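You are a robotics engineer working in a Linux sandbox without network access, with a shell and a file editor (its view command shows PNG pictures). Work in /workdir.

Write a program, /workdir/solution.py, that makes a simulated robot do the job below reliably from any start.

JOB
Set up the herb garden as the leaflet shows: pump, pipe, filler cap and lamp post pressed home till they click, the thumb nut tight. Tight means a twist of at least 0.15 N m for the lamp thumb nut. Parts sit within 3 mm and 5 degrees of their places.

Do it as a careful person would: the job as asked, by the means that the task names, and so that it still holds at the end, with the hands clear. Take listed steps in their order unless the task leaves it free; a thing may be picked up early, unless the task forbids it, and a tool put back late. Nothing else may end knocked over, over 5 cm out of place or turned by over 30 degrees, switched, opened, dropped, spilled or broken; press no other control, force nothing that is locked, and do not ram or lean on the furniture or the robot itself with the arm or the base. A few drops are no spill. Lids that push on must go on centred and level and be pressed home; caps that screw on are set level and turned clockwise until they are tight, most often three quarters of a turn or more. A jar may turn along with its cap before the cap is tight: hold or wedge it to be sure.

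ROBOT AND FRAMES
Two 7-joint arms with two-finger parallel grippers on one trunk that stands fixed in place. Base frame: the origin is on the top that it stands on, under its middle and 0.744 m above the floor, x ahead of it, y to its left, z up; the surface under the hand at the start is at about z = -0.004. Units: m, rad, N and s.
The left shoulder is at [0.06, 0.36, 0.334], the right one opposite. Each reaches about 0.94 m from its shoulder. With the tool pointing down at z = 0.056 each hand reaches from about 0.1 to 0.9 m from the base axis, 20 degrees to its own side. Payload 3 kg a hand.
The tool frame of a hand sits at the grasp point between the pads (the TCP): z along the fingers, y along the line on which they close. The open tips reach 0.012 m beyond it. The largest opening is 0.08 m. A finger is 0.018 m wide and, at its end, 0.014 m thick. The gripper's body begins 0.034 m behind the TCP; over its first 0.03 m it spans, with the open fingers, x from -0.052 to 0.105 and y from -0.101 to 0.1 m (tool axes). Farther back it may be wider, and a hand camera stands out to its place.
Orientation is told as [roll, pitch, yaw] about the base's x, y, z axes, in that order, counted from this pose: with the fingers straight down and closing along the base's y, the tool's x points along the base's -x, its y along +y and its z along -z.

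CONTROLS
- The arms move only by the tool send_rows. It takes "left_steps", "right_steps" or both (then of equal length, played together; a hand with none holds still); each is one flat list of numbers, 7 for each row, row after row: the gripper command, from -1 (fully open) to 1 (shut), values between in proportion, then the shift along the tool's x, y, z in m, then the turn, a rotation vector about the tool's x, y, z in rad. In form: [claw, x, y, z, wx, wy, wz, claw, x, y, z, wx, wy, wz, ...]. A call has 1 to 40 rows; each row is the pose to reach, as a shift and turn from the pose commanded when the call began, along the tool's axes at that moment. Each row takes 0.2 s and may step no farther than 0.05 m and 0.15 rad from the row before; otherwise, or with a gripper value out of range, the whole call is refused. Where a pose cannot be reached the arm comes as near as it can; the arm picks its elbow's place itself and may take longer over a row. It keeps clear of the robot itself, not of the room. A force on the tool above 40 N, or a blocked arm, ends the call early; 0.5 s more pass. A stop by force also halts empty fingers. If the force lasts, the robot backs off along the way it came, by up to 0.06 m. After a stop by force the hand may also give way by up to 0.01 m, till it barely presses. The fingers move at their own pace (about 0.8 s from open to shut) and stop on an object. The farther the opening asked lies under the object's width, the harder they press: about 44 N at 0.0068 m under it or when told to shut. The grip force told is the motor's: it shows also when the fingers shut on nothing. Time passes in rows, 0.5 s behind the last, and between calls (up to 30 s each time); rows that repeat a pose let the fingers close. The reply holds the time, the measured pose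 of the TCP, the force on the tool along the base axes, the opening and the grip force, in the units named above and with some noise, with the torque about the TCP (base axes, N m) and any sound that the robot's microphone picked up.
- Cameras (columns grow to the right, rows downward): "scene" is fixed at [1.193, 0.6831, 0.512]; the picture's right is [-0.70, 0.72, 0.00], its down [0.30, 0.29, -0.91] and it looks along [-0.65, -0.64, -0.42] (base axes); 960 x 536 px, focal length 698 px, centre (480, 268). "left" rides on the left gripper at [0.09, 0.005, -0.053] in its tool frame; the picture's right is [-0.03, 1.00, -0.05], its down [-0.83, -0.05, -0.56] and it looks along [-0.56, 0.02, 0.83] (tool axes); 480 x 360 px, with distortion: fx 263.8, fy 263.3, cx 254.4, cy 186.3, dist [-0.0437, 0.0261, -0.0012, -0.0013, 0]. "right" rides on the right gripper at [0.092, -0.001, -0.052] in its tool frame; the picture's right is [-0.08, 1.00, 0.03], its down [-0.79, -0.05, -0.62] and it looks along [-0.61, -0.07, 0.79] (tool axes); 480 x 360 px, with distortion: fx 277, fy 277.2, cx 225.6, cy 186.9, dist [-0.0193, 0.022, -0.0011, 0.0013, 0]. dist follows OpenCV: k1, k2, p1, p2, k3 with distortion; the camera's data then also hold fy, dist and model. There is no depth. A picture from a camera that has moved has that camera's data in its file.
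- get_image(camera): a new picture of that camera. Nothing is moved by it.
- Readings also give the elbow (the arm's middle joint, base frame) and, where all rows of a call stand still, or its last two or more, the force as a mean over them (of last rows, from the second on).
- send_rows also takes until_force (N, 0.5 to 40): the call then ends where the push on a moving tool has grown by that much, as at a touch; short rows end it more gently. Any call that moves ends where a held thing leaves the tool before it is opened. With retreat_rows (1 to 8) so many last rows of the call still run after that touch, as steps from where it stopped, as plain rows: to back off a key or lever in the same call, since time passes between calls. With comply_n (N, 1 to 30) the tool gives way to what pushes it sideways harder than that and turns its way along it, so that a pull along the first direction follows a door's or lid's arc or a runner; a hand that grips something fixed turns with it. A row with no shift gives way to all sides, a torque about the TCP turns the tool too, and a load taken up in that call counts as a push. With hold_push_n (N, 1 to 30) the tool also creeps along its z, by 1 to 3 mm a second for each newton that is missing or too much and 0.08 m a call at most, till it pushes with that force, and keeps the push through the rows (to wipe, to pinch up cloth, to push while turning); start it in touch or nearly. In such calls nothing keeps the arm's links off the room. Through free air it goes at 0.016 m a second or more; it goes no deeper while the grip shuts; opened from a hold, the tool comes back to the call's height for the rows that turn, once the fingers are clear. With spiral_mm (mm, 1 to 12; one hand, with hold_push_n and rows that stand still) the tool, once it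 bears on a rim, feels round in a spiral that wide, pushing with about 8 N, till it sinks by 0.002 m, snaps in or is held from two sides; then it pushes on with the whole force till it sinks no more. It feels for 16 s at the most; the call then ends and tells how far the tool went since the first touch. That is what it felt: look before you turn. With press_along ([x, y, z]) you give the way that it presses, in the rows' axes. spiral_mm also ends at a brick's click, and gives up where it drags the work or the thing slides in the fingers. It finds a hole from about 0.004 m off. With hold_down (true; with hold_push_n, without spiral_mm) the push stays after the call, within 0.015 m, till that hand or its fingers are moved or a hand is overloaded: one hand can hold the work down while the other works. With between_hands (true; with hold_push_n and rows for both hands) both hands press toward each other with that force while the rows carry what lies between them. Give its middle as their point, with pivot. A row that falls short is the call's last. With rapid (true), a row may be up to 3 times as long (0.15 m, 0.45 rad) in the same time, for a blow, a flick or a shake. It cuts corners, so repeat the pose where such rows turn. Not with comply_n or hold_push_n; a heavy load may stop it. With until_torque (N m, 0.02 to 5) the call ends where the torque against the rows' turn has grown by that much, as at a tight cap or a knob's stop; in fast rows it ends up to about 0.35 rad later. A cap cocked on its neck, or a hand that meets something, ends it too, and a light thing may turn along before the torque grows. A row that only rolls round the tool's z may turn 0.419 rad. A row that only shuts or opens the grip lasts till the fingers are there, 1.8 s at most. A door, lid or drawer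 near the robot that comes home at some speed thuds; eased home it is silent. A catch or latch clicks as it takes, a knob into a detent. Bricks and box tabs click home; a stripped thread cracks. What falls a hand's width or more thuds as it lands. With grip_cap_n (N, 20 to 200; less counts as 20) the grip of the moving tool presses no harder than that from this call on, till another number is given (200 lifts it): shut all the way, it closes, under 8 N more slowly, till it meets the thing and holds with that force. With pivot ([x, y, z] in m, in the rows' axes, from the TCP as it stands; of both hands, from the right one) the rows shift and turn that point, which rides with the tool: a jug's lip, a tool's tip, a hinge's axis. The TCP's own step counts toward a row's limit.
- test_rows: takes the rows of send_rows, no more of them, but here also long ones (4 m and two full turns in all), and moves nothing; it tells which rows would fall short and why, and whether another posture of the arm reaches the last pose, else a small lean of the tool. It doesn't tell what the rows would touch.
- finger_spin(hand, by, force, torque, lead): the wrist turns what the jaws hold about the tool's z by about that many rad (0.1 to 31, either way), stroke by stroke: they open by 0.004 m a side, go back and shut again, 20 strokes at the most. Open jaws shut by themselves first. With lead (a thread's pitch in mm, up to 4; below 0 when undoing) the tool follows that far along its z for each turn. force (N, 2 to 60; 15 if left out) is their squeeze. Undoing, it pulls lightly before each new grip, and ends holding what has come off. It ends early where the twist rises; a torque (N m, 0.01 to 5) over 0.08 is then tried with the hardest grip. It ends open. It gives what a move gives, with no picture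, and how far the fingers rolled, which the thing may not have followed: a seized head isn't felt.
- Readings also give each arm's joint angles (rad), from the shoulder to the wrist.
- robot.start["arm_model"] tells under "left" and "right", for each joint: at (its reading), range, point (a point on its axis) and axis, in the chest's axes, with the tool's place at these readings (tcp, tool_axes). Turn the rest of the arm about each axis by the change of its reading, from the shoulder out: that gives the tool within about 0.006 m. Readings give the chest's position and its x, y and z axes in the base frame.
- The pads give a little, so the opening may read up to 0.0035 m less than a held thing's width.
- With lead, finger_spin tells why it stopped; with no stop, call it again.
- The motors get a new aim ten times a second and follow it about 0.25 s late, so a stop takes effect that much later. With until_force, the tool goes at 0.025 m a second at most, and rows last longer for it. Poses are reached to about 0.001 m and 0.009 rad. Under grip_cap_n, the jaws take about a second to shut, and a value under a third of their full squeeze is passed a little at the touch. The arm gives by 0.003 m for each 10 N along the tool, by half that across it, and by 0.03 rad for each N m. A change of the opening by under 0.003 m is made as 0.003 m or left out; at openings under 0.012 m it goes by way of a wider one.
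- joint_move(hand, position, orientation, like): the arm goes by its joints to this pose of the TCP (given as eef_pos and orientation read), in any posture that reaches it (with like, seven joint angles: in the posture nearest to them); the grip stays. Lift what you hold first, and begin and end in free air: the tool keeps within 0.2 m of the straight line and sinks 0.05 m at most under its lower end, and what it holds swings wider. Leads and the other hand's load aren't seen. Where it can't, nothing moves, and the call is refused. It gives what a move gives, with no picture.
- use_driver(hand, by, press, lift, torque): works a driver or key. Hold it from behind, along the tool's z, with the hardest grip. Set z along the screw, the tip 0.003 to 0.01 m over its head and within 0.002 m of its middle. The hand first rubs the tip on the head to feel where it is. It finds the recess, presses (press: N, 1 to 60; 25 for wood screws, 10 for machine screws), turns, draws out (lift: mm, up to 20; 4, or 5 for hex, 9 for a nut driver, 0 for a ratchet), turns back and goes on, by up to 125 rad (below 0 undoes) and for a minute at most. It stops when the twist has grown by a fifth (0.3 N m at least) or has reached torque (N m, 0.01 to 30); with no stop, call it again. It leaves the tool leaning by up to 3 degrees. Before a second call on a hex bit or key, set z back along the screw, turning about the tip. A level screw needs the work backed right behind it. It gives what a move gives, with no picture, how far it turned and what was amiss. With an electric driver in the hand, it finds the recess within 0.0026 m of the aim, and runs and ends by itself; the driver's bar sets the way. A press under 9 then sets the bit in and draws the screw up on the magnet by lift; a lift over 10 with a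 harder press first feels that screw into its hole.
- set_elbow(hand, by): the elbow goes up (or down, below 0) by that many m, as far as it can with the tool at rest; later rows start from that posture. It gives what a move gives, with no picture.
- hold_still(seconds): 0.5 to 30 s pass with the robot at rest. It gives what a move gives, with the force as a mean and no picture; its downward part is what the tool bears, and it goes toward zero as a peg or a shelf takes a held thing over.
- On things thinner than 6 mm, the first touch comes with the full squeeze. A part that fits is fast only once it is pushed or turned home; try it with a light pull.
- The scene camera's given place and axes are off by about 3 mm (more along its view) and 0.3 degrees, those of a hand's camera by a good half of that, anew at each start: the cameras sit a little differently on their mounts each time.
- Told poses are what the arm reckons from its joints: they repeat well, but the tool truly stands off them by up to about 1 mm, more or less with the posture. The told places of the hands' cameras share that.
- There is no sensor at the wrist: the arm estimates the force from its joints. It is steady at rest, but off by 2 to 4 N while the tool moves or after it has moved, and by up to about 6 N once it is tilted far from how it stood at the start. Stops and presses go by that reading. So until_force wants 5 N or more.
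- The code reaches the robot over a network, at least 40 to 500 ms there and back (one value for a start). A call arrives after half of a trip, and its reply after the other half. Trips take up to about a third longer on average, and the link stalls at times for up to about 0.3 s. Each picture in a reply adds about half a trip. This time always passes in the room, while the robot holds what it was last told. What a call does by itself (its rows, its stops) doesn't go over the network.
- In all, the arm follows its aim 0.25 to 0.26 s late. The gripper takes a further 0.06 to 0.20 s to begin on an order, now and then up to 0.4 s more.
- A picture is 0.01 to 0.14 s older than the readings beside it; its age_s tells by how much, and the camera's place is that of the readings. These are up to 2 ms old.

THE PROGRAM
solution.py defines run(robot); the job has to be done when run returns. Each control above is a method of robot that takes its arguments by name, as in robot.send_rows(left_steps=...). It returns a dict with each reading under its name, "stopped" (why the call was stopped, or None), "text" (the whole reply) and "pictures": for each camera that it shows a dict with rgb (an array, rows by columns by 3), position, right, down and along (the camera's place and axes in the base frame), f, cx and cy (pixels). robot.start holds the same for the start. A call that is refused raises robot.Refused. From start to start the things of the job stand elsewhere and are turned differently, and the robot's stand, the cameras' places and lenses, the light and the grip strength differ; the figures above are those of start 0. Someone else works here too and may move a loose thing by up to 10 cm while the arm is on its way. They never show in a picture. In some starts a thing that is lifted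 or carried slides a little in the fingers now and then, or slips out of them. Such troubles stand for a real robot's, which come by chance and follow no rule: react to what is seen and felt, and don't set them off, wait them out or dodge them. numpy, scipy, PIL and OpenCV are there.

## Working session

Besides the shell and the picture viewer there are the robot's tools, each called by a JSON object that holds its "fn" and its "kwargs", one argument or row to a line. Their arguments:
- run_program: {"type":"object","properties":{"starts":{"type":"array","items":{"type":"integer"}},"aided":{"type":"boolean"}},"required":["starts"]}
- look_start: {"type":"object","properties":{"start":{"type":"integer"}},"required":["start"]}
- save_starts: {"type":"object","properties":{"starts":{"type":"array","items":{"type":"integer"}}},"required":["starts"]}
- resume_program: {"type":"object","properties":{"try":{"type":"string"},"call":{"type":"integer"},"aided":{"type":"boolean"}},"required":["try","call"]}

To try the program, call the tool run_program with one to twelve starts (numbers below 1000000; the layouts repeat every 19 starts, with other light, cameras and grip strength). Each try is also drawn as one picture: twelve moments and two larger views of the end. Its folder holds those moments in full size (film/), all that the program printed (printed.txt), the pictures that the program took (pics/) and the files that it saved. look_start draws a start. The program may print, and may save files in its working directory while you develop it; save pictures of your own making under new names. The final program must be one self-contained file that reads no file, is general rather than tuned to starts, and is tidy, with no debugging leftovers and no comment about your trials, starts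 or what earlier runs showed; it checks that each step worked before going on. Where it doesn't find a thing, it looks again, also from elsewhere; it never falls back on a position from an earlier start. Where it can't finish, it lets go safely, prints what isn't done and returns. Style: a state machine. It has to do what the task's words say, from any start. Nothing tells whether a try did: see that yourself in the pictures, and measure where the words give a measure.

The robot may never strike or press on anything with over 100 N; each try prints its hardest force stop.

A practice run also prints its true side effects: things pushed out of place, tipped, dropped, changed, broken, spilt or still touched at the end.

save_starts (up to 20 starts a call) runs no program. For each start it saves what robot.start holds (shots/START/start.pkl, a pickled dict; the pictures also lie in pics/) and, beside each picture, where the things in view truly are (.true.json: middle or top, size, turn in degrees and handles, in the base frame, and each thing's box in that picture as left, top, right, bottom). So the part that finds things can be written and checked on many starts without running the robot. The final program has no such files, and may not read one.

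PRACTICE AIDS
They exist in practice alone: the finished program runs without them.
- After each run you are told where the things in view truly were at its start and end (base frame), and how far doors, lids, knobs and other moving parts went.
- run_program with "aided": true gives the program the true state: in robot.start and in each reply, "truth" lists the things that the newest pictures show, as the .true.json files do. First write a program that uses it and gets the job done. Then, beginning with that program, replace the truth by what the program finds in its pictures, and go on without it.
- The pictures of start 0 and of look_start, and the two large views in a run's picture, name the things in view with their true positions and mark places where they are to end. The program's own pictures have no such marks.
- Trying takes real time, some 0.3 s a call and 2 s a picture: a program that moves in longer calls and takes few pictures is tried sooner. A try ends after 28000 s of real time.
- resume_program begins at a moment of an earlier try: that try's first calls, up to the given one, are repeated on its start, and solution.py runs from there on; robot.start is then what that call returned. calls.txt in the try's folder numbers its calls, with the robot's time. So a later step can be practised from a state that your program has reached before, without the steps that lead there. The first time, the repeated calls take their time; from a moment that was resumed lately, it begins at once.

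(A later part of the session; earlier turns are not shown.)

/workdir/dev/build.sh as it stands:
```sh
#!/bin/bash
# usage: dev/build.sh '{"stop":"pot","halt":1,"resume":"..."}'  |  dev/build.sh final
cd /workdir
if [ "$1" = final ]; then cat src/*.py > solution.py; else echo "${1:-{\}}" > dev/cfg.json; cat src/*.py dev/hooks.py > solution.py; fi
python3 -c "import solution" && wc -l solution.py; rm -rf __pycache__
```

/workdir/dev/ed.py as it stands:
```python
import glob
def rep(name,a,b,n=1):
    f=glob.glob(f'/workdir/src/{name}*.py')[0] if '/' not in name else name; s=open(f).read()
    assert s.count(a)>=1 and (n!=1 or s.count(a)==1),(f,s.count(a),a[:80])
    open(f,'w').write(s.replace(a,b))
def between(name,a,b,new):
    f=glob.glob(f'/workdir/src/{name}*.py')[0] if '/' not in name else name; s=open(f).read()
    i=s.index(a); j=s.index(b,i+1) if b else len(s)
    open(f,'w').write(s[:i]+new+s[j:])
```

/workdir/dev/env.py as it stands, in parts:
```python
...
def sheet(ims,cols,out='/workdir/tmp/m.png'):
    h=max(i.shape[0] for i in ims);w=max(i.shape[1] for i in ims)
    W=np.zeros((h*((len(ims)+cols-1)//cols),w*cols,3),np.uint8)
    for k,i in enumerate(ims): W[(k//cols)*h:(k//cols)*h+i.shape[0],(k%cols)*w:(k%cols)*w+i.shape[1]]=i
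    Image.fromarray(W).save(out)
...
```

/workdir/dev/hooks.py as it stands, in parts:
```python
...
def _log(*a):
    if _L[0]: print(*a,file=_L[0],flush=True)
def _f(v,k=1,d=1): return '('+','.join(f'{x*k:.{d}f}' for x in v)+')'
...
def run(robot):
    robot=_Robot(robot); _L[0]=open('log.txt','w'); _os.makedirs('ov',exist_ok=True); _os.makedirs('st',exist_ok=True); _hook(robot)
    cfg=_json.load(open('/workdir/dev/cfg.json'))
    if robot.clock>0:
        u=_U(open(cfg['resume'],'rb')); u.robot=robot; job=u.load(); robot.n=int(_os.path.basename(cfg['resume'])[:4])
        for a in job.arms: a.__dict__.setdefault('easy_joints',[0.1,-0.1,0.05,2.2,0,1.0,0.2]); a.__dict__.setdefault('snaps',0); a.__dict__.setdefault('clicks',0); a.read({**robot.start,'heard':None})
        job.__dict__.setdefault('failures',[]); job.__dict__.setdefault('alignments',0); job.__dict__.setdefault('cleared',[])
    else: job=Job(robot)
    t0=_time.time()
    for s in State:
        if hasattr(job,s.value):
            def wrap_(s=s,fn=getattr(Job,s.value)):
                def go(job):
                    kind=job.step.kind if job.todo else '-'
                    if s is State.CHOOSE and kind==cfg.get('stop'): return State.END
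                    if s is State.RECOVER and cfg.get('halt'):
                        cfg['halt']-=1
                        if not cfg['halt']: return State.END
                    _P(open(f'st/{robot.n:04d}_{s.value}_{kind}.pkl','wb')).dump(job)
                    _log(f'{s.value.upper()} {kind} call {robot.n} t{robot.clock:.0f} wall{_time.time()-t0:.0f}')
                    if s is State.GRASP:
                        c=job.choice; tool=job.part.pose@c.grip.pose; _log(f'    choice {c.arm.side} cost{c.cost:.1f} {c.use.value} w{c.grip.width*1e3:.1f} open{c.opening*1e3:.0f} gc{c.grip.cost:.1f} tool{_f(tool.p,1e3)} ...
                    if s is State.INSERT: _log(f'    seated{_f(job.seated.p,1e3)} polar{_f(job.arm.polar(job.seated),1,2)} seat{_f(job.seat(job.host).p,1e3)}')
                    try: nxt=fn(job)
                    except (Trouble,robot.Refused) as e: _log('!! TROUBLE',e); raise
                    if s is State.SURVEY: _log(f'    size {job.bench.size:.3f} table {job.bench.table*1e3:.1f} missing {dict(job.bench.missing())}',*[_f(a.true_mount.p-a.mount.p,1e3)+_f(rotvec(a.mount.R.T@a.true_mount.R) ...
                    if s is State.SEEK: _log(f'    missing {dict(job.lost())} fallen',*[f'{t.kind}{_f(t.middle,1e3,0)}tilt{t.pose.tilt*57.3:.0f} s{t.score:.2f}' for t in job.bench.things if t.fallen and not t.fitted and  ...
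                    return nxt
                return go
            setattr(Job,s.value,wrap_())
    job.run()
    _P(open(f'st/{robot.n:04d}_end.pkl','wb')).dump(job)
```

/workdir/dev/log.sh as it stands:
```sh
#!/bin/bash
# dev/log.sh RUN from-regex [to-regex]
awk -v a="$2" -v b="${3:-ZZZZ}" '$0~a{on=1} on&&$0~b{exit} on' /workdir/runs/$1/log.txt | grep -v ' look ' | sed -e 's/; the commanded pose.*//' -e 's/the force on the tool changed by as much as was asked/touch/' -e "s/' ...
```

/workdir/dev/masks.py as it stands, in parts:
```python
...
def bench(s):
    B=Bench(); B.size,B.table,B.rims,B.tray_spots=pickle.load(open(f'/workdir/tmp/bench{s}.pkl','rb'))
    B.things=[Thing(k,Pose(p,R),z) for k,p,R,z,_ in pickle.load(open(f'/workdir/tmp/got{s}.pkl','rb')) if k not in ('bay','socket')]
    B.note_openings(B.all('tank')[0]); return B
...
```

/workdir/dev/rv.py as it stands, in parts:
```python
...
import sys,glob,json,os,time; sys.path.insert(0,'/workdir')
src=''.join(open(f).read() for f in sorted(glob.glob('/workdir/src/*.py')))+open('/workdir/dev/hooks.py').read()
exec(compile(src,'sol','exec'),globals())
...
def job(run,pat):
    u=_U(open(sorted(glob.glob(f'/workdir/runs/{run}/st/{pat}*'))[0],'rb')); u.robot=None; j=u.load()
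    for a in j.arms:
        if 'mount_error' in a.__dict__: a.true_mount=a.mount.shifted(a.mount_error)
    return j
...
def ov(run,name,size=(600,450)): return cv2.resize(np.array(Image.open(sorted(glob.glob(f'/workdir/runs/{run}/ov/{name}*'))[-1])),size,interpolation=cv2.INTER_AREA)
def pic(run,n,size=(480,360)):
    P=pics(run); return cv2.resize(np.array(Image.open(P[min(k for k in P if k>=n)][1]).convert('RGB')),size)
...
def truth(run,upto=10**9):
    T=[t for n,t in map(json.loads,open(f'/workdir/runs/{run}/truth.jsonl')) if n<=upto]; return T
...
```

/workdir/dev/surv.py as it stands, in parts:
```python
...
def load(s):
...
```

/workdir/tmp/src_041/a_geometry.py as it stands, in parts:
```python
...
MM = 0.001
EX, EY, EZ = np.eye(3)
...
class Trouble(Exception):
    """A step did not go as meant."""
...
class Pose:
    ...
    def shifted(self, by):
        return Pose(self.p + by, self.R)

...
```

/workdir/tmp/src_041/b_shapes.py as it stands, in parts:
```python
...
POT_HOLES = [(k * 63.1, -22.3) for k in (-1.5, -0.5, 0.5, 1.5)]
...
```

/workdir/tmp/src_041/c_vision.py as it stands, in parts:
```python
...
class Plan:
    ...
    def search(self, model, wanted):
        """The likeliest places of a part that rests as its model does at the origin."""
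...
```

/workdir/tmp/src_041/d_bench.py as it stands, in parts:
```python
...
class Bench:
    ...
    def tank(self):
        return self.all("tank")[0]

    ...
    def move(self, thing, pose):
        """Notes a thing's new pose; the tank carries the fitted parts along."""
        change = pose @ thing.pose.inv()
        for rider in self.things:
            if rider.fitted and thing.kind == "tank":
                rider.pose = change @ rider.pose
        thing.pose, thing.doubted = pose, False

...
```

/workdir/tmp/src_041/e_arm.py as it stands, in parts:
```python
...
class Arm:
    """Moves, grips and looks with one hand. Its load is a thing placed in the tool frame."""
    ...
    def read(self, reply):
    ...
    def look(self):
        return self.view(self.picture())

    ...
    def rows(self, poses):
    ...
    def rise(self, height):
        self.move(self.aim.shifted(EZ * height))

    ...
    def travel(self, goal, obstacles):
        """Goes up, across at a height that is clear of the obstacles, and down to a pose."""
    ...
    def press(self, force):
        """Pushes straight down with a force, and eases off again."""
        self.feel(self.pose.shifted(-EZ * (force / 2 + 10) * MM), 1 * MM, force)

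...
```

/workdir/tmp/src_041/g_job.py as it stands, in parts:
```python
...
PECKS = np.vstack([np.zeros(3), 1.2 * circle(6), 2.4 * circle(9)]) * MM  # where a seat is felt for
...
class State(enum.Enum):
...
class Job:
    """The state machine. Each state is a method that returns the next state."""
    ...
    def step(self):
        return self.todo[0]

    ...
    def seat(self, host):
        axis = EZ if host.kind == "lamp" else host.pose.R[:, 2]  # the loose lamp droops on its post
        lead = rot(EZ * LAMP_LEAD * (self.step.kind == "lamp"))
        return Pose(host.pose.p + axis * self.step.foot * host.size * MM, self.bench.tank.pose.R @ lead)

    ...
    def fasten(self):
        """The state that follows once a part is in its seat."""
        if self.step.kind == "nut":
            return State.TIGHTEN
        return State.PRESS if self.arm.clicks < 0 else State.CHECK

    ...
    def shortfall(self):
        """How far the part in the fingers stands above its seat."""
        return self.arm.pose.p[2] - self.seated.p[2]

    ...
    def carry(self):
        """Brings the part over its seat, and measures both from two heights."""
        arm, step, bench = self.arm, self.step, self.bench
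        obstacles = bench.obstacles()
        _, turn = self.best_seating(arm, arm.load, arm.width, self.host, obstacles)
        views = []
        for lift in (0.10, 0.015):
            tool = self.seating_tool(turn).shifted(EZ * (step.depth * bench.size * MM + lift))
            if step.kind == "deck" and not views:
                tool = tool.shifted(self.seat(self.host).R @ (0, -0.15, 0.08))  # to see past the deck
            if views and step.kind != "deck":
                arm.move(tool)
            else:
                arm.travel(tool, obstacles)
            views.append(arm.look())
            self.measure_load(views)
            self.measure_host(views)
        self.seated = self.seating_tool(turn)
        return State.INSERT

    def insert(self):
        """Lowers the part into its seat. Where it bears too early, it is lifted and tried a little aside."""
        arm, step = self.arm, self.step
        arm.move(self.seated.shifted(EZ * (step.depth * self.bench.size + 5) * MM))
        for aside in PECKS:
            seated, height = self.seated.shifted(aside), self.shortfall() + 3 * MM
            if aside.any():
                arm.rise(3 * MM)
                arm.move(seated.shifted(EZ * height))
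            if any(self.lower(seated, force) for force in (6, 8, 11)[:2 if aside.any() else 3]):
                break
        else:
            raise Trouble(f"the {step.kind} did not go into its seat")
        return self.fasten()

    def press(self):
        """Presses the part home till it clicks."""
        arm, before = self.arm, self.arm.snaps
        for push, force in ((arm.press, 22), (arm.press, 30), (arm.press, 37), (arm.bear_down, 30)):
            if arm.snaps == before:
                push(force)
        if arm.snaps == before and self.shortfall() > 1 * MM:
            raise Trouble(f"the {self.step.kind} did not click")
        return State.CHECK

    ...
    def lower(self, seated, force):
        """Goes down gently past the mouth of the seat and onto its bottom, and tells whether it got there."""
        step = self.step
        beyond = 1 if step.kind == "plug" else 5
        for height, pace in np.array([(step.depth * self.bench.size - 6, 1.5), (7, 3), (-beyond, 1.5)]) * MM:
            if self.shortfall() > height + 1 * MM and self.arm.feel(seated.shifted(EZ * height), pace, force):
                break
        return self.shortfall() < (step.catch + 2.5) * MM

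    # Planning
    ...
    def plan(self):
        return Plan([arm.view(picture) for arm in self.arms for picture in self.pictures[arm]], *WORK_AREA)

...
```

```bash
cd /workdir && dev/log.sh 041_start84 '^CARRY gauge' '^RECOVER' | cut -c1-200; dev/log.sh 041_start87 '^APPROACH gauge' '^RECOVER' | cut -c1-200; grep -n -B3 -A1 'heard' runs/041_start100/log.txt | grep -E 'heard|^[0-9]*-[A-Z]' | cut -c1-180; grep -E 'choice|^SET_A|^HAND|!!' runs/041_start105/log.txt | head -14 | cut -c1-150; cat > tmp/t.py <<'E'
exec(open('/workdir/dev/rv.py').read())
r='041_start84'
fs=[os.path.basename(f) for f in sorted(glob.glob(f'runs/{r}/ov/*gauge hole*'))]; print(fs)
sheet([ov(r,f,(480,360)) for f in fs[:5]]+[pic('041_start87',408)],3)
for r in ('041_start109','041_start91'):
    T=truth(r)[-1]; g=lambda n:[t for t in T if n in t['name']]; d=g('deck')[0]; j=job(r,'*end'); s=j.bench.size
    for k in('pot','dome'): print(r,k,*[min((((np.array(t['centre'])-d['centre'])@j.bench.tank.pose.R*1e3)-np.r_[h,0]*s for h in POT_HOLES),key=norm).round(1) for t in sorted(g(k),key=lambda t:t['centre'][1])])
E
dev/py tmp/t.py
```

```text
CARRY gauge call 445 t735 wall1537
  446 t740 R n16  p(450.0,-237.7,243.0) F(-0,1,0) w22.7 g17
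    fit load gauge s0.43 d(0,-0.3,0.5) a(0,0,0) -> p(451.1,-237.8,167.3) tilt0.4
    fit host deck s0.36 d(-0.7,-1.4,0) a(0,0,-0.3) -> p(482.2,-135.1,63.1)
    fit host deck s0.00 d(1.8,-1.4,0) a(0,0,-0.3) -> p(484.6,-135.1,63.1)
    fit host tank s0.86 d(0.3,-0.7,0) a(0,0,-0.3) -> p(483.2,-134.4,-5.7)
    fit host tank s0.86 d(0.3,-0.7,0) a(0,0,-0.3) -> p(483.2,-134.4,-5.7)
    fit host gauge hole s0.00 d(0,0,0) a(0,0,0) -> p(450.1,-238.2,68.3)
    fit host gauge hole s0.00 d(0,0,0) a(0,0,0) -> p(450.1,-238.2,68.3)
!! TROUBLE the gauge hole is not where it was
APPROACH gauge call 407 t717 wall1527
  408 t724 L n19  p(443.1,579.6,311.4) F(2,2,-2) w38.1 g0.2
  411 t729 R n14  p(736.3,-157.0,224.7) F(2,-0,0) w59.6 g0
    fit settle gauge s0.46 d(-0.5,0,0) a(0,0,0) -> p(737.3,-157.3,2.4)
  414 t732 R n4  p(735.5,-157.1,125.2) F(1,1,-1) w39.6 g0.1
!! TROUBLE the gauge is gone
80-PRESS pump call 49 t121 wall276
81:  50 t124 L n22 {'until_force': 22} p(432.8,-62.6,56.8) F(-1,1,-3) w7.9 g41 >> heard: snap stopped in row 12 (left hand): the force on the tool changed by as much as was asked; 
82-CHECK pump call 50 t124 wall281
160-PRESS pipe call 99 t218 wall435
161:  100 t222 R n22 {'until_force': 22} p(431.5,-64.3,86.8) F(2,2,3) w10.6 g41 >> heard: snap, pop stopped in row 13 (right hand): the force on the tool changed by as much as was 
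162-CHECK pipe call 100 t222 wall441
165-PRESS pipe call 102 t226 wall446
166:  103 t228 R n22 {'until_force': 22} p(430.7,-64.6,85.1) F(3,0,1) w10.6 g41 >> heard: snap stopped in row 10 (right hand): the force on the tool changed by as much as was asked
167-CHECK pipe call 103 t228 wall452
736-PRESS cap call 419 t780 wall1575
737:  420 t783 L n22 {'until_force': 22} p(346.6,60.7,84.2) F(2,1,1) w32.6 g40 >> heard: snap stopped in row 10 (left hand): the force on the tool changed by as much as was asked; 
738-CHECK cap call 420 t783 wall1595
832-PRESS post call 478 t897 wall1790
833:  479 t900 R n21 {'until_force': 22} p(360.7,-45.4,219.5) F(-2,-4,2) w13.6 g41 >> heard: snap stopped in row 11 (right hand): the force on the tool changed by as much as was as
834-CHECK post call 479 t900 wall1805
    choice right cost40.4 set_aside w52.2 open66 gc20.2 tool(620.5,-299.8,32.9) polar(0.11,0.56,0.03,0.12,-0.19,-0.23)
!! TROUBLE the fingers did not close on the pump
    choice right cost30.6 set_aside w52.2 open59 gc4.8 tool(632.8,-297.5,26.7) polar(0.11,0.58,0.03,0.02,-0.03,-0.24)
SET_ASIDE pump call 81 t140 wall322
    choice left cost2.5 hand_over w46.7 open61 gc0.8 tool(518.6,257.8,30.0) polar(-0.22,0.47,0.03,0.00,-0.00,-0.96)
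HAND_OVER pump call 97 t174 wall370
    choice left cost15.3 set_aside w39.4 open53 gc0.0 tool(653.9,114.2,59.8) polar(-0.39,0.64,0.06,0.00,-0.00,-0.13)
SET_ASIDE pipe call 132 t239 wall469
    choice left cost15.2 set_aside w25.5 open39 gc0.0 tool(650.4,271.7,78.3) polar(-0.15,0.60,0.08,-0.00,-0.00,-0.11)
SET_ASIDE pipe call 147 t266 wall510
    choice left cost38.4 set_aside w48.8 open56 gc16.9 tool(620.9,232.8,20.4) polar(-0.22,0.58,0.02,0.26,0.44,0.01)
SET_ASIDE pipe call 162 t290 wall551
    choice left cost4.1 hand_over w20.0 open34 gc3.0 tool(642.1,198.9,20.0) polar(-0.27,0.60,0.02,0.00,-0.00,2.20)
HAND_OVER pipe call 177 t315 wall598
['0447_gauge hole.jpg', '0475_gauge hole.jpg', '0518_gauge hole.jpg', '0520_gauge hole.jpg']
041_start109 pot [  0.5  -0.4 -23. ] [  0.3   0.2 -23. ] [  1.1   0.  -23. ] [  0.   -0.4 -23. ]
041_start109 dome [-0.4 -1.6 14. ] [ 0.4 -0.8 14. ] [ 0.2 -0.1 14. ] [-1.  -0.6 14. ]
041_start91 pot [  1.2  -1.  -23. ] [ -0.3  -1.5 -23. ] [ -0.5  -0.2 -23. ] [  1.2   0.8 -23. ]
041_start91 dome [ 1. -2. 15.] [-0.2 -0.5 15. ] [-0.4  0.8 15. ] [ 1.1 -0.2 15. ]
```

View /workdir/tmp/m.png

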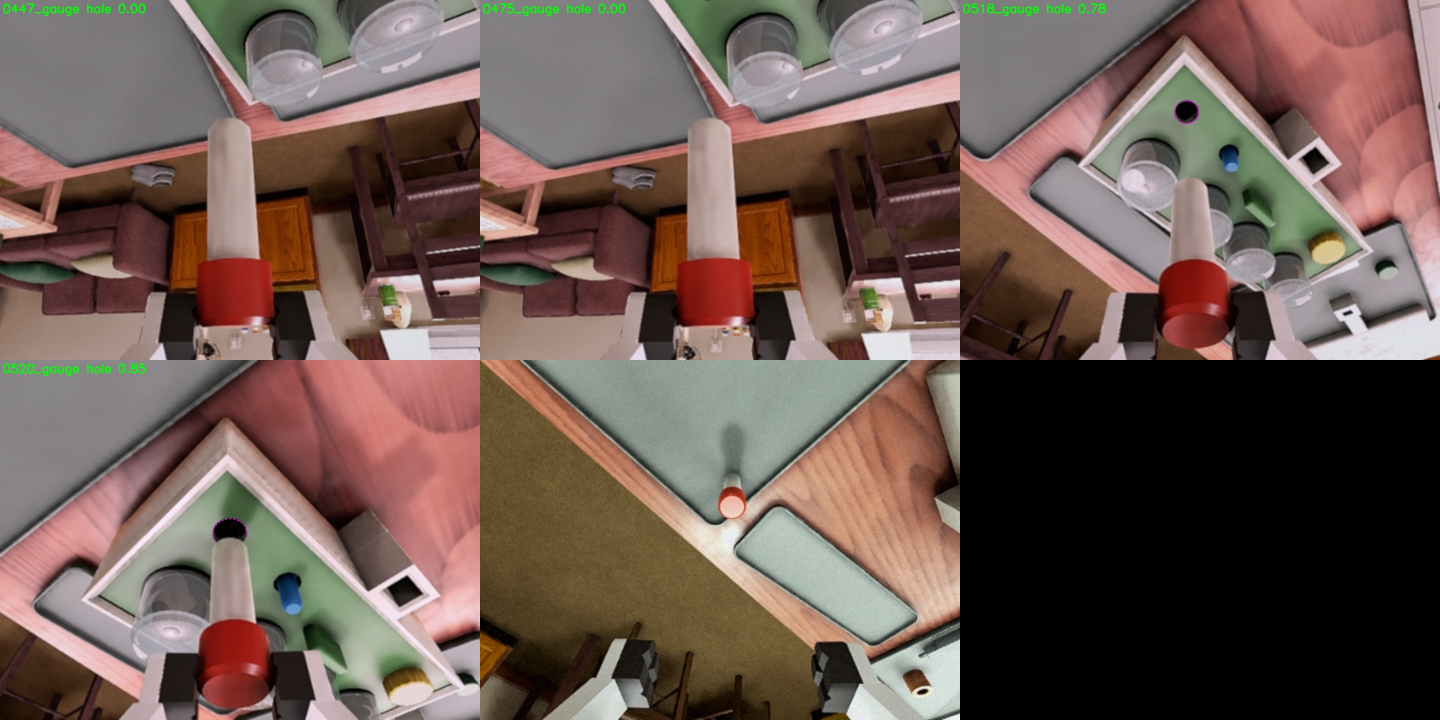

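```bash
cd /workdir && cat > tmp/p.py <<'E'
exec(open('/workdir/dev/ed.py').read())
between('g','''            if step.kind == "deck" and not views:''','''            views.append(arm.look())
            self.measure_load''','''            if step.kind == "deck" and not views:
                tool = tool.shifted(self.seat(self.host).R @ (0, -0.15, 0.08))  # to see past the deck
            elif not views:  # a camera that is tipped up has to stand back
                tool = tool.shifted(tool.R[:, 0] * (1, 1, 0) * 0.18 * max(-tool.R[2, 0], 0))
            arm.travel(tool, obstacles)
''')
between('g','''        for aside in PECKS:''','''    def press(self):''','''        for count, aside in enumerate(PECKS):
            seated, height = self.seated.shifted(aside), self.shortfall() + 3 * MM
            if count:
                arm.rise(3 * MM)
                arm.move(seated.shifted(EZ * height))
            for force in (6, 8) if count else (6, 8, 11):
                self.lower(seated, force)
                # The more it has been tried, the likelier the part is in, and only hangs low in the fingers.
                if self.shortfall() < (step.catch + 0.24 * force + 0.15 * count) * MM:
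                    return self.fasten()
        raise Trouble(f"the {step.kind} did not go into its seat")

''')
rep('g','''onto its bottom, and tells whether it got there."""''','''onto its bottom."""''')
rep('g','''        return self.shortfall() < (step.catch + 2.5) * MM
''','')
E
python3 tmp/p.py; cat > dev/verdict.py <<'E'
# dev/py dev/verdict.py 039 : errors of the parts against their places (level, z), from the last truth
exec(open('/workdir/dev/rv.py').read())
for f in sorted(glob.glob(f'/workdir/runs/{sys.argv[1]}_*/truth.jsonl')):
    r=f.split('/')[3]
    if not glob.glob(f'/workdir/runs/{r}/st/*end*'): continue
    T=json.loads(open(f).readlines()[-1])[1]; g=lambda n:[t for t in T if n in t['name']]; j=job(r,'*end'); s=j.bench.size; R=j.bench.tank.pose.R
    tk=g('tank')[0]; o=np.array(tk['centre'])-R@(0,.0152*s,.0401*s); L=lambda t:(np.array(t['centre'])-o)@R*1e3; H=POT_HOLES
    N={'deck':[(0,0,84.8)],'pot':[(*h,62.3) for h in H],'plug':[(*h,71.3) for h in H],'dome':[(*h,98) for h in H],'gauge':[(-106.9,32.6,57.3)],'lamp':[(0,25.1,223.2)]}
    out=[]
    for k,P in N.items():
        e=[min((L(t)-np.array(p)*s for p in P),key=np.linalg.norm) for t in g(k)]
        out.append(f"{k} {max(map(np.linalg.norm,e)):.1f}/{max(t.get('tilt',0) for t in g(k)):.0f}" if e else k+' -')
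    print(r,'|'.join(out),'yaw',(g('lamp')[0]['yaw']-tk['yaw']+180)%360-180 if e else '')
E
cat dev/py; dev/py dev/verdict.py 041; cat > tmp/t.py <<'E'
import glob,re,collections,numpy as np
D=collections.defaultdict(list)
for d in sorted(glob.glob('runs/041_*')):
    s=open(d+'/log.txt').read()
    for m in re.finditer(r'INSERT (\w+).*?\n(.*?)\n[A-Z]',s,re.S):
        L=m.group(2).split('\n'); z0=float(re.search(r'seated\([^,]*,[^,]*,([^)]*)',L[0]).group(1)); x=re.search(r" p\([^,]*,[^,]*,([^)]*)\)",L[-1])
        if x: D[m.group(1)].append((float(x.group(1))-z0,len(L)))
for k,v in D.items(): v=np.array(v); print(k,np.percentile(v[:,0],[0,25,50,75,100]).round(1),'calls',np.percentile(v[:,1],[0,50,90,100]))
E
python3 tmp/t.py
```

```text
#!/bin/bash
PYTHONPATH=$PYTHONPATH:/workdir/dev python3 "$@"
041_start100 deck 0.7/0|pot 1.6/0|plug 2.4/0|dome 1.9/0|gauge 0.3/0|lamp 0.5/0 yaw -2.0
041_start105 deck 0.6/0|pot 0.5/0|plug 0.9/0|dome 1.5/0|gauge 0.5/0|lamp 0.3/0 yaw 0.0
041_start109 deck 1.4/0|pot 1.8/0|plug 2.0/0|dome 2.9/0|gauge 1.0/0|lamp 1.3/0 yaw -1.0
041_start82 deck 1.1/0|pot 1.7/0|plug 1.7/0|dome 1.7/0|gauge 0.9/0|lamp 1.1/0 yaw 0.0
041_start84 deck 1.1/0|pot 1.5/0|plug 2.2/0|dome 2.2/0|gauge 0.8/0|lamp 0.9/0 yaw -1.0
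041_start85 deck 1.0/0|pot 1.5/0|plug 1.5/0|dome 1.5/0|gauge 1.6/0|lamp 0.8/0 yaw -2.0
041_start87 deck 0.7/0|pot 2.2/0|plug 2.3/0|dome 2.2/0|gauge 1.8/0|lamp 0.9/0 yaw -1.0
041_start91 deck 1.1/0|pot 2.0/0|plug 2.0/0|dome 2.7/0|gauge 1.2/0|lamp 0.5/0 yaw 0.0
pump [2.1 2.3 2.6 2.8 3.1] calls [4. 4. 4. 4.]
pipe [1.1 2.1 2.2 2.6 4.2] calls [4.  4.  4.3 5. ]
deck [-0.4 -0.3 -0.1  0.3  2.3] calls [5. 5. 6. 6.]
pot [-1.5 -0.7 -0.2  0.3  0.9] calls [5. 5. 5. 5.]
plug [-1.3 -0.9 -0.8 -0.4  0.7] calls [5. 5. 5. 5.]
dome [-1.5 -0.6 -0.3  0.   0.4] calls [5. 5. 5. 5.]
cap [0.8 1.4 1.9 2.7 3.3] calls [4. 4. 4. 4.]
gauge [-1.7 -1.2 -0.8 -0.6 -0.2] calls [5. 5. 5. 5.]
post [1.4 1.6 2.3 2.7 3.1] calls [5. 5. 5. 5.]
lamp [-0.8 -0.4  0.5  0.7  1.3] calls [5. 5. 5. 5.]
nut [5.3 6.  7.  7.9 8.6] calls [3. 4. 7. 7.]
```

```bash
cd /workdir && grep -B3 'has slipped out' runs/*/log.txt | grep -v ' look \|fit ' | sed 's/runs.//; s/.log.txt//' | cut -c1-190 | tail -50
```

```text
029_start36-  421 t686 L n3  p(575.6,192.6,18.8) F(-3,2,2) w38.4 g0
029_start36-  422 t687 L n2 {'grip_cap_n': 200} p(575.6,192.6,18.8) F(-3,2,2) w23.6 g29
029_start36-  423 t689 L n4  p(576.0,193.0,68.7) F(-4,3,1) w0.0 g22 >> stopped in row 4 (left hand): the held thing left the tool; the commanded pose is now the measured one
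029_start36:!! TROUBLE the post has slipped out
--
032_start45-  180 t294 R n9 {'until_force': 6} p(687.0,-91.3,48.7) F(-3,3,-3) w50.5 g0
032_start45-  181 t296 R n2 {'grip_cap_n': 20} p(687.3,-91.4,48.8) F(-2,1,-2) w33.3 g21
032_start45-  182 t297 R n4  p(686.7,-91.4,99.0) F(-2,0,-2) w27.4 g0.1 >> stopped in row 4 (right hand): the held thing left the tool; the commanded pose is now the measured one
032_start45:!! TROUBLE the pot has slipped out
--
032_start45-  487 t730 L n4  p(607.6,209.7,60.1) F(1,-1,1) w22.4 g36
032_start45-CARRY lamp call 487 t730 wall1468
032_start45-  488 t732 L n32  p(607.7,209.0,331.9) F(1,0,1) w0.0 g27 >> heard: thud stopped in row 8 (left hand): the held thing left the tool; the commanded pose is now the measured one
032_start45:!! TROUBLE the lamp has slipped out
--
032_start51-  192 t352 L n4  p(588.9,456.2,108.9) F(4,1,-2) w35.1 g16
032_start51-CARRY pot call 192 t352 wall629
032_start51-  193 t356 L n15  p(475.4,157.3,227.5) F(2,1,-2) w0.0 g0 >> heard: thud stopped in row 13 (left hand): the held thing left the tool; the commanded pose is now the measured one
032_start51:!! TROUBLE the pot has slipped out
--
032_start73-  465 t716 L n9 {'until_force': 6} p(681.5,228.3,9.8) F(-2,1,2) w36.8 g0.4
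032_start73-  466 t717 L n2 {'grip_cap_n': 200} p(681.6,228.4,9.3) F(-1,0,2) w20.9 g42
032_start73-  467 t718 L n4  p(681.3,228.8,57.7) F(-0,1,-2) w0.0 g33 >> stopped in row 4 (left hand): the held thing left the tool; the commanded pose is now the measured one
032_start73:!! TROUBLE the post has slipped out
--
039_start79-  429 t727 L n4  p(535.0,162.5,69.9) F(-1,-1,-1) w21.2 g44
039_start79-HAND_OVER post call 429 t727 wall2142
039_start79-  430 t729 L n15  p(534.7,162.0,255.0) F(0,-2,-0) w0.0 g32 >> heard: thud stopped in row 5 (left hand): the held thing left the tool; the commanded pose is now the measured one
039_start79:!! TROUBLE the post has slipped out
```

```bash
cd /workdir && cat > tmp/p.py <<'E'
exec(open('/workdir/dev/ed.py').read())
rep('/workdir/dev/hooks.py',"    t0=_time.time()\n","""    t0=_time.time()
    if cfg.get('drop'):
        rng=np.random.default_rng(int(abs(robot.start['left_eef_pos'][0])*1e6)+int(robot.start['pictures']['left']['rgb'].sum())%1000 if 'left' in robot.start.get('pictures',{}) else 1); plan={}; take0,send0=Job.take,Arm.send
        def take_(job,arm,part,grip):
            take0(job,arm,part,grip); plan.clear()
            if job.state is not State.ALIGN and rng.random()<cfg['drop'].get(part.kind,cfg['drop']['*']): plan.update(arm=arm,skip=int(rng.random()<.6 and job.state is State.GRASP))
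        def send_(arm,poses,**o):
            if arm.load and plan.get('arm') is arm and o.get('rapid'):
                plan['skip']-=1
                if plan['skip']<0:
                    plan.clear(); k=int(rng.integers(1,len(poses))); poses=(list(poses)+[poses[-1]]*3)[:k+3]; rows=arm.rows(poses); v=rows[arm.side+'_steps']
                    for i in range(k,k+3): v[7*i]=max(-1,1-2*(arm.width+.016)/.08)
                    _log(f'!! DROP {arm.load.kind} at {_f(poses[k+1].p,1e3,0)}'); arm.read(robot.send_rows(**rows,rapid=True)); arm.aim,arm.aim_trust=arm.pose,0
                    kind,arm.load=arm.load.kind,None; raise Trouble(f'the {kind} has slipped out')
            return send0(arm,poses,**o)
        Job.take,Arm.send=take_,send_
""")
E
python3 tmp/p.py; dev/build.sh '{"halt":14,"drop":{"*":0.3,"pot":0.14,"plug":0.14,"dome":0.14}}'
```

```text
2227 solution.py
```

{"fn": "run_program", "kwargs": {
  "starts": [93,94,95,96,97,98,99,102],
  "aided": true
}}

```text
start 93: the program ran to its end; ended at 761 s after 393 calls; force stops 0; side effects: none; picture: runs/042_start93/film.png
truly, at the start (base frame, m): herb garden tank middle [0.474, -0.003, 0.04], turned 87.0 degrees; planting deck middle [0.477, -0.381, 0.016], turned -11.0 degrees; net pot middle [0.456, -0.262, 0.028], turned -162.0 degrees; seed plug middle [0.644, -0.253, 0.033]; sprouting dome middle [0.596, -0.238, 0.021], turned 19.0 degrees; net pot middle [0.658, -0.117, 0.028], turned 52.0 degrees; seed plug middle [0.611, -0.305, 0.033]; sprouting dome middle [0.531, -0.276, 0.021], turned -45.0 degrees; net pot middle [0.393, -0.247, 0.028], turned 137.0 degrees; seed plug middle [0.69, 0.184, 0.033]; sprouting dome middle [0.675, 0.031, 0.021], turned 170.0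 degrees; net pot middle [0.686, 0.095, 0.028], turned 63.0 degrees; seed plug middle [0.295, -0.183, 0.029]; sprouting dome middle [0.675, -0.056, 0.021], turned -17.0 degrees; water gauge middle [0.548, -0.215, 0.041], turned 59.0 degrees; grow lamp middle [0.512, 0.357, 0.013], turned 175.0 degrees
truly, at the end (base frame, m): herb garden tank middle [0.474, -0.003, 0.04], turned 87.0 degrees; planting deck middle [0.477, -0.381, 0.016], turned -11.0 degrees; net pot middle [0.456, -0.262, 0.028], turned -162.0 degrees; seed plug middle [0.644, -0.253, 0.033]; sprouting dome middle [0.596, -0.238, 0.021], turned 19.0 degrees; net pot middle [0.658, -0.117, 0.028], turned 52.0 degrees; seed plug middle [0.611, -0.305, 0.033]; sprouting dome middle [0.531, -0.276, 0.021], turned -45.0 degrees; net pot middle [0.393, -0.247, 0.028], turned 137.0 degrees; seed plug middle [0.69, 0.184, 0.033]; sprouting dome middle [0.675, 0.031, 0.021], turned 170.0 degrees; net pot middle [0.686, 0.095, 0.028], turned 63.0 degrees; seed plug middle [0.295, -0.183, 0.029]; sprouting dome middle [0.675, -0.056, 0.021], turned -17.0 degrees; water gauge middle [0.548, -0.215, 0.041], turned 59.0 degrees; grow lamp middle [0.512, 0.357, 0.013], turned 175.0 degrees
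hand_over: the pipe has slipped out
carry: the pipe has slipped out
choose: there is no way to take the pipe
choose: there is no way to take the pipe
choose: there is no way to take the pipe
choose: there is no way to take the pipe
choose: there is no way to take the pipe
choose: there is no way to take the pipe
choose: there is no way to take the pipe
choose: there is no way to take the pipe
Not done: pipe, deck, pot, pot, pot, pot, plug, plug, plug, plug, dome, dome, dome, dome, cap, gauge, post, lamp, nut

start 94: the program ran to its end; ended at 919 s after 472 calls; force stops 0; side effects: none; picture: runs/042_start94/film.png
truly, at the start (base frame, m): herb garden tank middle [0.55, -0.021, 0.037], turned -86.0 degrees; planting deck middle [0.669, -0.418, 0.015], turned 14.0 degrees; net pot middle [0.722, -0.098, 0.026], turned -45.0 degrees; seed plug middle [0.739, -0.233, 0.031]; sprouting dome middle [0.746, -0.297, 0.02], turned 28.0 degrees; net pot middle [0.679, -0.019, 0.026], turned -8.0 degrees; seed plug middle [0.683, -0.228, 0.031]; sprouting dome middle [0.65, 0.377, 0.02], turned 168.0 degrees; net pot middle [0.574, -0.338, 0.026], turned 128.0 degrees; seed plug middle [0.575, -0.265, 0.031]; sprouting dome middle [0.515, -0.348, 0.02], turned 131.0 degrees; net pot middle [0.648, 0.114, 0.026], turned 160.0 degrees; seed plug middle [0.43, -0.16, 0.027]; sprouting dome middle [0.69, 0.057, 0.02], turned 66.0 degrees; water gauge middle [0.675, 0.284, 0.038], turned -7.0 degrees; grow lamp middle [0.473, 0.359, 0.012], turned -52.0 degrees
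truly, at the end (base frame, m): herb garden tank middle [0.55, -0.021, 0.037], turned -86.0 degrees; planting deck middle [0.669, -0.418, 0.015], turned 14.0 degrees; net pot middle [0.722, -0.098, 0.026], turned -45.0 degrees; seed plug middle [0.739, -0.233, 0.031]; sprouting dome middle [0.746, -0.297, 0.02], turned 28.0 degrees; net pot middle [0.679, -0.019, 0.026], turned -8.0 degrees; seed plug middle [0.683, -0.228, 0.031]; sprouting dome middle [0.651, 0.375, 0.02], turned 168.0 degrees; net pot middle [0.574, -0.338, 0.026], turned 128.0 degrees; seed plug middle [0.575, -0.265, 0.031]; sprouting dome middle [0.515, -0.348, 0.02], turned 131.0 degrees; net pot middle [0.422, 0.225, 0.026], turned 146.0 degrees; seed plug middle [0.43, -0.16, 0.027]; sprouting dome middle [0.578, 0.369, 0.02], turned 171.0 degrees; water gauge middle [0.676, 0.28, 0.038], turned -7.0 degrees; grow lamp middle [0.475, 0.356, 0.012], turned -52.0 degrees
grasp: the pipe has slipped out
hand_over: the pipe has slipped out
choose: no pipe is to be seen
set_aside: the pot has slipped out
grasp: the post has slipped out
grasp: the post has slipped out
grasp: the fingers did not close on the post
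Not done: pipe, deck, pot, pot, pot, pot, plug, plug, plug, plug, dome, dome, dome, dome, cap, gauge, post, lamp, nut

start 95: the program ran to its end; ended at 1830 s after 1017 calls; force stops 0; side effects: hg gauge on the floor; picture: runs/042_start95/film.png
truly, at the start (base frame, m): herb garden tank middle [0.446, 0.04, 0.038], turned -81.0 degrees; planting deck middle [0.511, -0.348, 0.015], turned 2.0 degrees; net pot middle [0.627, -0.209, 0.026], turned -99.0 degrees; seed plug middle [0.609, -0.155, 0.031]; sprouting dome middle [0.636, -0.078, 0.02], turned 59.0 degrees; net pot middle [0.461, -0.245, 0.026], turned -8.0 degrees; seed plug middle [0.522, -0.171, 0.031]; sprouting dome middle [0.383, -0.233, 0.019], turned 83.0 degrees; net pot middle [0.56, -0.22, 0.026], turned 150.0 degrees; seed plug middle [0.48, -0.154, 0.031]; sprouting dome middle [0.642, -0.015, 0.02], turned 128.0 degrees; net pot middle [0.68, 0.13, 0.026], turned -18.0 degrees; seed plug middle [0.239, -0.25, 0.027]; sprouting dome middle [0.659, 0.055, 0.02], turned -171.0 degrees; water gauge middle [0.684, 0.265, 0.039], turned -168.0 degrees; grow lamp middle [0.5, 0.406, 0.011], turned 177.0 degrees
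truly, at the end (base frame, m): herb garden tank middle [0.446, 0.04, 0.038], turned -81.0 degrees; planting deck middle [0.431, 0.037, 0.085], turned -81.0 degrees; net pot middle [0.402, 0.066, 0.062], turned -2.0 degrees; seed plug middle [0.402, 0.066, 0.071]; sprouting dome middle [0.414, 0.0, 0.099], turned 68.0 degrees; net pot middle [0.422, -0.064, 0.062], turned -34.0 degrees; seed plug middle [0.414, 0.001, 0.071]; sprouting dome middle [0.423, -0.064, 0.099], turned 107.0 degrees; net pot middle [0.414, 0.001, 0.062], turned 111.0 degrees; seed plug middle [0.392, 0.132, 0.071]; sprouting dome middle [0.402, 0.066, 0.099], turned 136.0 degrees; net pot middle [0.392, 0.132, 0.062], turned 66.0 degrees; seed plug middle [0.422, -0.064, 0.071]; sprouting dome middle [0.392, 0.132, 0.099], turned -176.0 degrees; grow lamp middle [0.5, 0.406, 0.011], turned 177.0 degrees; riser pipe middle [0.454, 0.1, 0.073], turned 2.0 degrees
carry: the pump has slipped out
grasp: the pipe has slipped out
carry: the pot has slipped out
carry: the gauge has slipped out
choose: no gauge is to be seen
choose: no gauge is to be seen
choose: no gauge is to be seen
choose: no gauge is to be seen
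choose: no gauge is to be seen
choose: no gauge is to be seen
choose: no gauge is to be seen
choose: no gauge is to be seen
choose: no gauge is to be seen
Not done: gauge, post, lamp, nut

start 96: the program ran to its end; ended at 1492 s after 861 calls; force stops 0; side effects: none; picture: runs/042_start96/film.png
truly, at the start (base frame, m): herb garden tank middle [0.443, -0.021, 0.039], turned 84.0 degrees; planting deck middle [0.485, -0.399, 0.016], turned -10.0 degrees; net pot middle [0.555, -0.297, 0.027], turned 43.0 degrees; seed plug middle [0.455, -0.23, 0.033]; sprouting dome middle [0.614, -0.317, 0.021], turned -177.0 degrees; net pot middle [0.629, -0.086, 0.027], turned 68.0 degrees; seed plug middle [0.612, -0.252, 0.033]; sprouting dome middle [0.594, -0.145, 0.021], turned -58.0 degrees; net pot middle [0.641, -0.024, 0.027], turned 29.0 degrees; seed plug middle [0.503, -0.243, 0.033]; sprouting dome middle [0.465, -0.294, 0.021], turned 172.0 degrees; net pot middle [0.637, 0.048, 0.027], turned -5.0 degrees; seed plug middle [0.301, -0.187, 0.029]; sprouting dome middle [0.301, -0.258, 0.017], turned -86.0 degrees; water gauge middle [0.716, 0.138, 0.04], turned 2.0 degrees; grow lamp middle [0.56, 0.331, 0.013], turned 167.0 degrees
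truly, at the end (base frame, m): herb garden tank middle [0.443, -0.021, 0.039], turned 84.0 degrees; planting deck middle [0.458, -0.023, 0.086], turned 84.0 degrees; net pot middle [0.47, -0.125, 0.063], turned 25.0 degrees; seed plug middle [0.484, 0.007, 0.072]; sprouting dome middle [0.47, -0.125, 0.1], turned -153.0 degrees; net pot middle [0.478, -0.058, 0.063], turned 138.0 degrees; seed plug middle [0.47, -0.125, 0.072]; sprouting dome middle [0.484, 0.006, 0.1], turned -139.0 degrees; net pot middle [0.484, 0.007, 0.063], turned -23.0 degrees; seed plug middle [0.478, -0.058, 0.072]; sprouting dome middle [0.559, 0.08, 0.022], turned 80.0 degrees; net pot middle [0.492, 0.073, 0.063], turned 81.0 degrees; seed plug middle [0.492, 0.073, 0.072]; sprouting dome middle [0.478, -0.058, 0.1], turned -62.0 degrees; water gauge middle [0.716, 0.138, 0.04], turned 2.0 degrees; grow lamp middle [0.56, 0.331, 0.013], turned 167.0 degrees
grasp: the pump has slipped out
carry: the pump has slipped out
grasp: the fingers met something above the pump
grasp: the pot has slipped out
carry: the dome has slipped out
choose: there is no way to take the dome
choose: there is no way to take the dome
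choose: there is no way to take the dome
choose: there is no way to take the dome
choose: there is no way to take the dome
choose: there is no way to take the dome
choose: there is no way to take the dome
choose: there is no way to take the dome
choose: there is no way to take the dome

start 97: the program ran to its end; ended at 990 s after 623 calls; force stops 0; side effects: hg sponge1 was dropped, not set down; picture: runs/042_start97/film.png
truly, at the start (base frame, m): herb garden tank middle [0.491, -0.118, 0.032], turned 88.0 degrees; planting deck middle [0.551, -0.501, 0.012], turned -12.0 degrees; net pot middle [0.675, -0.184, 0.022], turned -20.0 degrees; seed plug middle [0.701, -0.342, 0.026]; sprouting dome middle [0.689, -0.396, 0.016], turned -142.0 degrees; net pot middle [0.543, -0.384, 0.022], turned 25.0 degrees; seed plug middle [0.609, -0.321, 0.026]; sprouting dome middle [0.687, -0.117, 0.016], turned -177.0 degrees; net pot middle [0.632, -0.237, 0.022], turned -52.0 degrees; seed plug middle [0.524, -0.334, 0.026]; sprouting dome middle [0.606, -0.379, 0.016], turned -95.0 degrees; net pot middle [0.732, -0.05, 0.022], turned 90.0 degrees; seed plug middle [0.419, -0.358, 0.026]; sprouting dome middle [0.35, -0.415, 0.012], turned 88.0 degrees; water gauge middle [0.713, 0.135, 0.033], turned -54.0 degrees; grow lamp middle [0.555, 0.231, 0.008], turned 172.0 degrees
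truly, at the end (base frame, m): herb garden tank middle [0.491, -0.118, 0.032], turned 87.0 degrees; planting deck middle [0.505, -0.118, 0.074], turned 87.0 degrees; net pot middle [0.529, -0.089, 0.053], turned -52.0 degrees; seed plug middle [0.525, -0.148, 0.062]; sprouting dome middle [0.689, -0.396, 0.016], turned -142.0 degrees; net pot middle [0.523, -0.208, 0.053], turned 7.0 degrees; seed plug middle [0.593, -0.185, 0.005]; sprouting dome middle [0.491, -0.372, 0.016], turned 167.0 degrees; net pot middle [0.525, -0.148, 0.053], turned -98.0 degrees; seed plug middle [0.529, -0.089, 0.062]; sprouting dome middle [0.606, -0.379, 0.016], turned -95.0 degrees; net pot middle [0.531, -0.03, 0.053], turned -33.0 degrees; seed plug middle [0.523, -0.208, 0.062]; sprouting dome middle [0.35, -0.415, 0.012], turned 88.0 degrees; water gauge middle [0.713, 0.135, 0.033], turned -54.0 degrees; grow lamp middle [0.555, 0.231, 0.008], turned 172.0 degrees
carry: the plug has slipped out
choose: there is no way to take the plug
choose: there is no way to take the plug
choose: there is no way to take the plug
choose: there is no way to take the plug
choose: there is no way to take the plug
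choose: there is no way to take the plug
choose: there is no way to take the plug
choose: there is no way to take the plug
choose: there is no way to take the plug
choose: there is no way to take the plug
Not done: plug, dome, dome, dome, dome, cap, gauge, post, lamp, nut

start 98: the program ran to its end; ended at 1719 s after 906 calls; force stops 0; side effects: hg dome2 was dropped, not set down; picture: runs/042_start98/film.png
truly, at the start (base frame, m): herb garden tank middle [0.383, -0.024, 0.034], turned 100.0 degrees; planting deck middle [0.462, -0.432, 0.013], turned 6.0 degrees; net pot middle [0.614, -0.163, 0.023], turned -139.0 degrees; seed plug middle [0.667, 0.175, 0.028]; sprouting dome middle [0.626, -0.025, 0.017], turned 169.0 degrees; net pot middle [0.527, -0.328, 0.023], turned 53.0 degrees; seed plug middle [0.516, -0.279, 0.028]; sprouting dome middle [0.345, -0.328, 0.017], turned 125.0 degrees; net pot middle [0.61, -0.33, 0.023], turned -32.0 degrees; seed plug middle [0.445, -0.274, 0.028]; sprouting dome middle [0.427, -0.321, 0.017], turned -80.0 degrees; net pot middle [0.607, 0.035, 0.023], turned 104.0 degrees; seed plug middle [0.31, -0.195, 0.024]; sprouting dome middle [0.627, -0.088, 0.017], turned -109.0 degrees; water gauge middle [0.546, -0.254, 0.035], turned -18.0 degrees; grow lamp middle [0.501, 0.322, 0.009], turned 178.0 degrees
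truly, at the end (base frame, m): herb garden tank middle [0.383, -0.024, 0.034], turned 100.0 degrees; planting deck middle [0.397, -0.021, 0.078], turned 100.0 degrees; net pot middle [0.414, 0.013, 0.056], turned -165.0 degrees; seed plug middle [0.404, 0.073, 0.065]; sprouting dome middle [0.414, 0.014, 0.091], turned 179.0 degrees; net pot middle [0.424, -0.047, 0.056], turned 19.0 degrees; seed plug middle [0.435, -0.109, 0.065]; sprouting dome middle [0.435, -0.109, 0.091], turned 165.0 degrees; net pot middle [0.435, -0.109, 0.056], turned -18.0 degrees; seed plug middle [0.424, -0.046, 0.065]; sprouting dome middle [0.529, 0.171, 0.037], turned 0.0 degrees; net pot middle [0.404, 0.073, 0.056], turned -36.0 degrees; seed plug middle [0.414, 0.013, 0.065]; sprouting dome middle [0.424, -0.046, 0.091], turned -69.0 degrees; water gauge middle [0.546, -0.254, 0.035], turned -18.0 degrees; grow lamp middle [0.501, 0.322, 0.009], turned 178.0 degrees
carry: the pump has slipped out
carry: the pump has slipped out
grasp: the deck has slipped out
carry: the dome has slipped out
hand_over: the dome has slipped out
approach: the dome is gone
approach: the dome is gone
approach: the dome is gone
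approach: the dome is gone
approach: the dome is gone
approach: the dome is gone
approach: the dome is gone
approach: the dome is gone
Not done: dome, cap, gauge, post, lamp, nut

start 99: the program ran to its end; ended at 564 s after 335 calls; force stops 0; side effects: none; picture: runs/042_start99/film.png
truly, at the start (base frame, m): herb garden tank middle [0.393, -0.02, 0.032], turned 74.0 degrees; planting deck middle [0.419, -0.422, 0.012], turned 157.0 degrees; net pot middle [0.517, -0.193, 0.021], turned -105.0 degrees; seed plug middle [0.57, -0.289, 0.026]; sprouting dome middle [0.565, -0.121, 0.016], turned -128.0 degrees; net pot middle [0.535, -0.36, 0.022], turned -177.0 degrees; seed plug middle [0.444, -0.288, 0.026]; sprouting dome middle [0.474, -0.331, 0.016], turned -78.0 degrees; net pot middle [0.559, -0.059, 0.021], turned -26.0 degrees; seed plug middle [0.425, -0.255, 0.026]; sprouting dome middle [0.39, -0.311, 0.016], turned -124.0 degrees; net pot middle [0.32, -0.276, 0.022], turned 128.0 degrees; seed plug middle [0.284, -0.181, 0.022]; sprouting dome middle [0.589, 0.002, 0.016], turned 57.0 degrees; water gauge middle [0.666, 0.116, 0.032], turned -171.0 degrees; grow lamp middle [0.549, 0.296, 0.008], turned 171.0 degrees
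truly, at the end (base frame, m): herb garden tank middle [0.393, -0.02, 0.032], turned 74.0 degrees; planting deck middle [0.419, -0.422, 0.012], turned 157.0 degrees; net pot middle [0.517, -0.193, 0.021], turned -105.0 degrees; seed plug middle [0.57, -0.289, 0.026]; sprouting dome middle [0.565, -0.121, 0.016], turned -128.0 degrees; net pot middle [0.535, -0.36, 0.022], turned -177.0 degrees; seed plug middle [0.444, -0.288, 0.026]; sprouting dome middle [0.474, -0.331, 0.016], turned -78.0 degrees; net pot middle [0.559, -0.059, 0.021], turned -26.0 degrees; seed plug middle [0.425, -0.255, 0.026]; sprouting dome middle [0.39, -0.311, 0.016], turned -124.0 degrees; net pot middle [0.32, -0.276, 0.022], turned 128.0 degrees; seed plug middle [0.528, -0.301, 0.026]; sprouting dome middle [0.589, 0.002, 0.016], turned 57.0 degrees; water gauge middle [0.667, 0.116, 0.032], turned -171.0 degrees; grow lamp middle [0.549, 0.296, 0.008], turned 171.0 degrees
grasp: the fingers met something above the pipe
carry: the pipe has slipped out
choose: there is no way to take the pipe
choose: there is no way to take the pipe
choose: there is no way to take the pipe
choose: there is no way to take the pipe
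choose: there is no way to take the pipe
Not done: pipe, deck, pot, pot, pot, pot, plug, plug, plug, plug, dome, dome, dome, dome, cap, gauge, post, lamp, nut

start 102: the program ran to its end; ended at 1556 s after 806 calls; force stops 0; side effects: hg pot0 was dropped, not set down; picture: runs/042_start102/film.png
truly, at the start (base frame, m): herb garden tank middle [0.548, -0.106, 0.028], turned -97.0 degrees; planting deck middle [0.573, -0.509, 0.008], turned -17.0 degrees; net pot middle [0.691, -0.227, 0.018], turned 163.0 degrees; seed plug middle [0.693, -0.373, 0.022]; sprouting dome middle [0.711, -0.024, 0.012], turned -143.0 degrees; net pot middle [0.484, -0.371, 0.018], turned 11.0 degrees; seed plug middle [0.644, -0.355, 0.022]; sprouting dome middle [0.628, -0.416, 0.012], turned 113.0 degrees; net pot middle [0.687, -0.09, 0.018], turned -176.0 degrees; seed plug middle [0.56, -0.31, 0.022]; sprouting dome middle [0.554, -0.364, 0.012], turned 89.0 degrees; net pot middle [0.713, -0.447, 0.018], turned 158.0 degrees; seed plug middle [0.4, -0.294, 0.019]; sprouting dome middle [0.697, -0.155, 0.012], turned -40.0 degrees; water gauge middle [0.735, 0.064, 0.029], turned -144.0 degrees; grow lamp middle [0.608, 0.232, 0.005], turned 178.0 degrees
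truly, at the end (base frame, m): herb garden tank middle [0.549, -0.105, 0.028], turned -96.0 degrees; planting deck middle [0.535, -0.104, 0.069], turned -96.0 degrees; net pot middle [0.519, -0.074, 0.049], turned -94.0 degrees; seed plug middle [0.505, -0.19, 0.057]; sprouting dome middle [0.525, -0.016, 0.082], turned 90.0 degrees; net pot middle [0.511, -0.133, 0.049], turned -11.0 degrees; seed plug middle [0.511, -0.133, 0.057]; sprouting dome middle [0.505, -0.191, 0.082], turned 137.0 degrees; net pot middle [0.525, -0.015, 0.049], turned -123.0 degrees; seed plug middle [0.519, -0.074, 0.058]; sprouting dome middle [0.512, -0.133, 0.082], turned 113.0 degrees; net pot middle [0.505, -0.19, 0.049], turned -98.0 degrees; seed plug middle [0.524, -0.015, 0.058]; sprouting dome middle [0.52, -0.074, 0.082], turned -76.0 degrees; water gauge middle [0.576, -0.009, 0.044], turned -90.0 degrees; grow lamp middle [0.558, -0.106, 0.198], turned -97.0 degrees
grasp: the pipe has slipped out
grasp: the pipe has slipped out
grasp: the pipe has slipped out
grasp: the deck has slipped out
carry: the pot has slipped out
```

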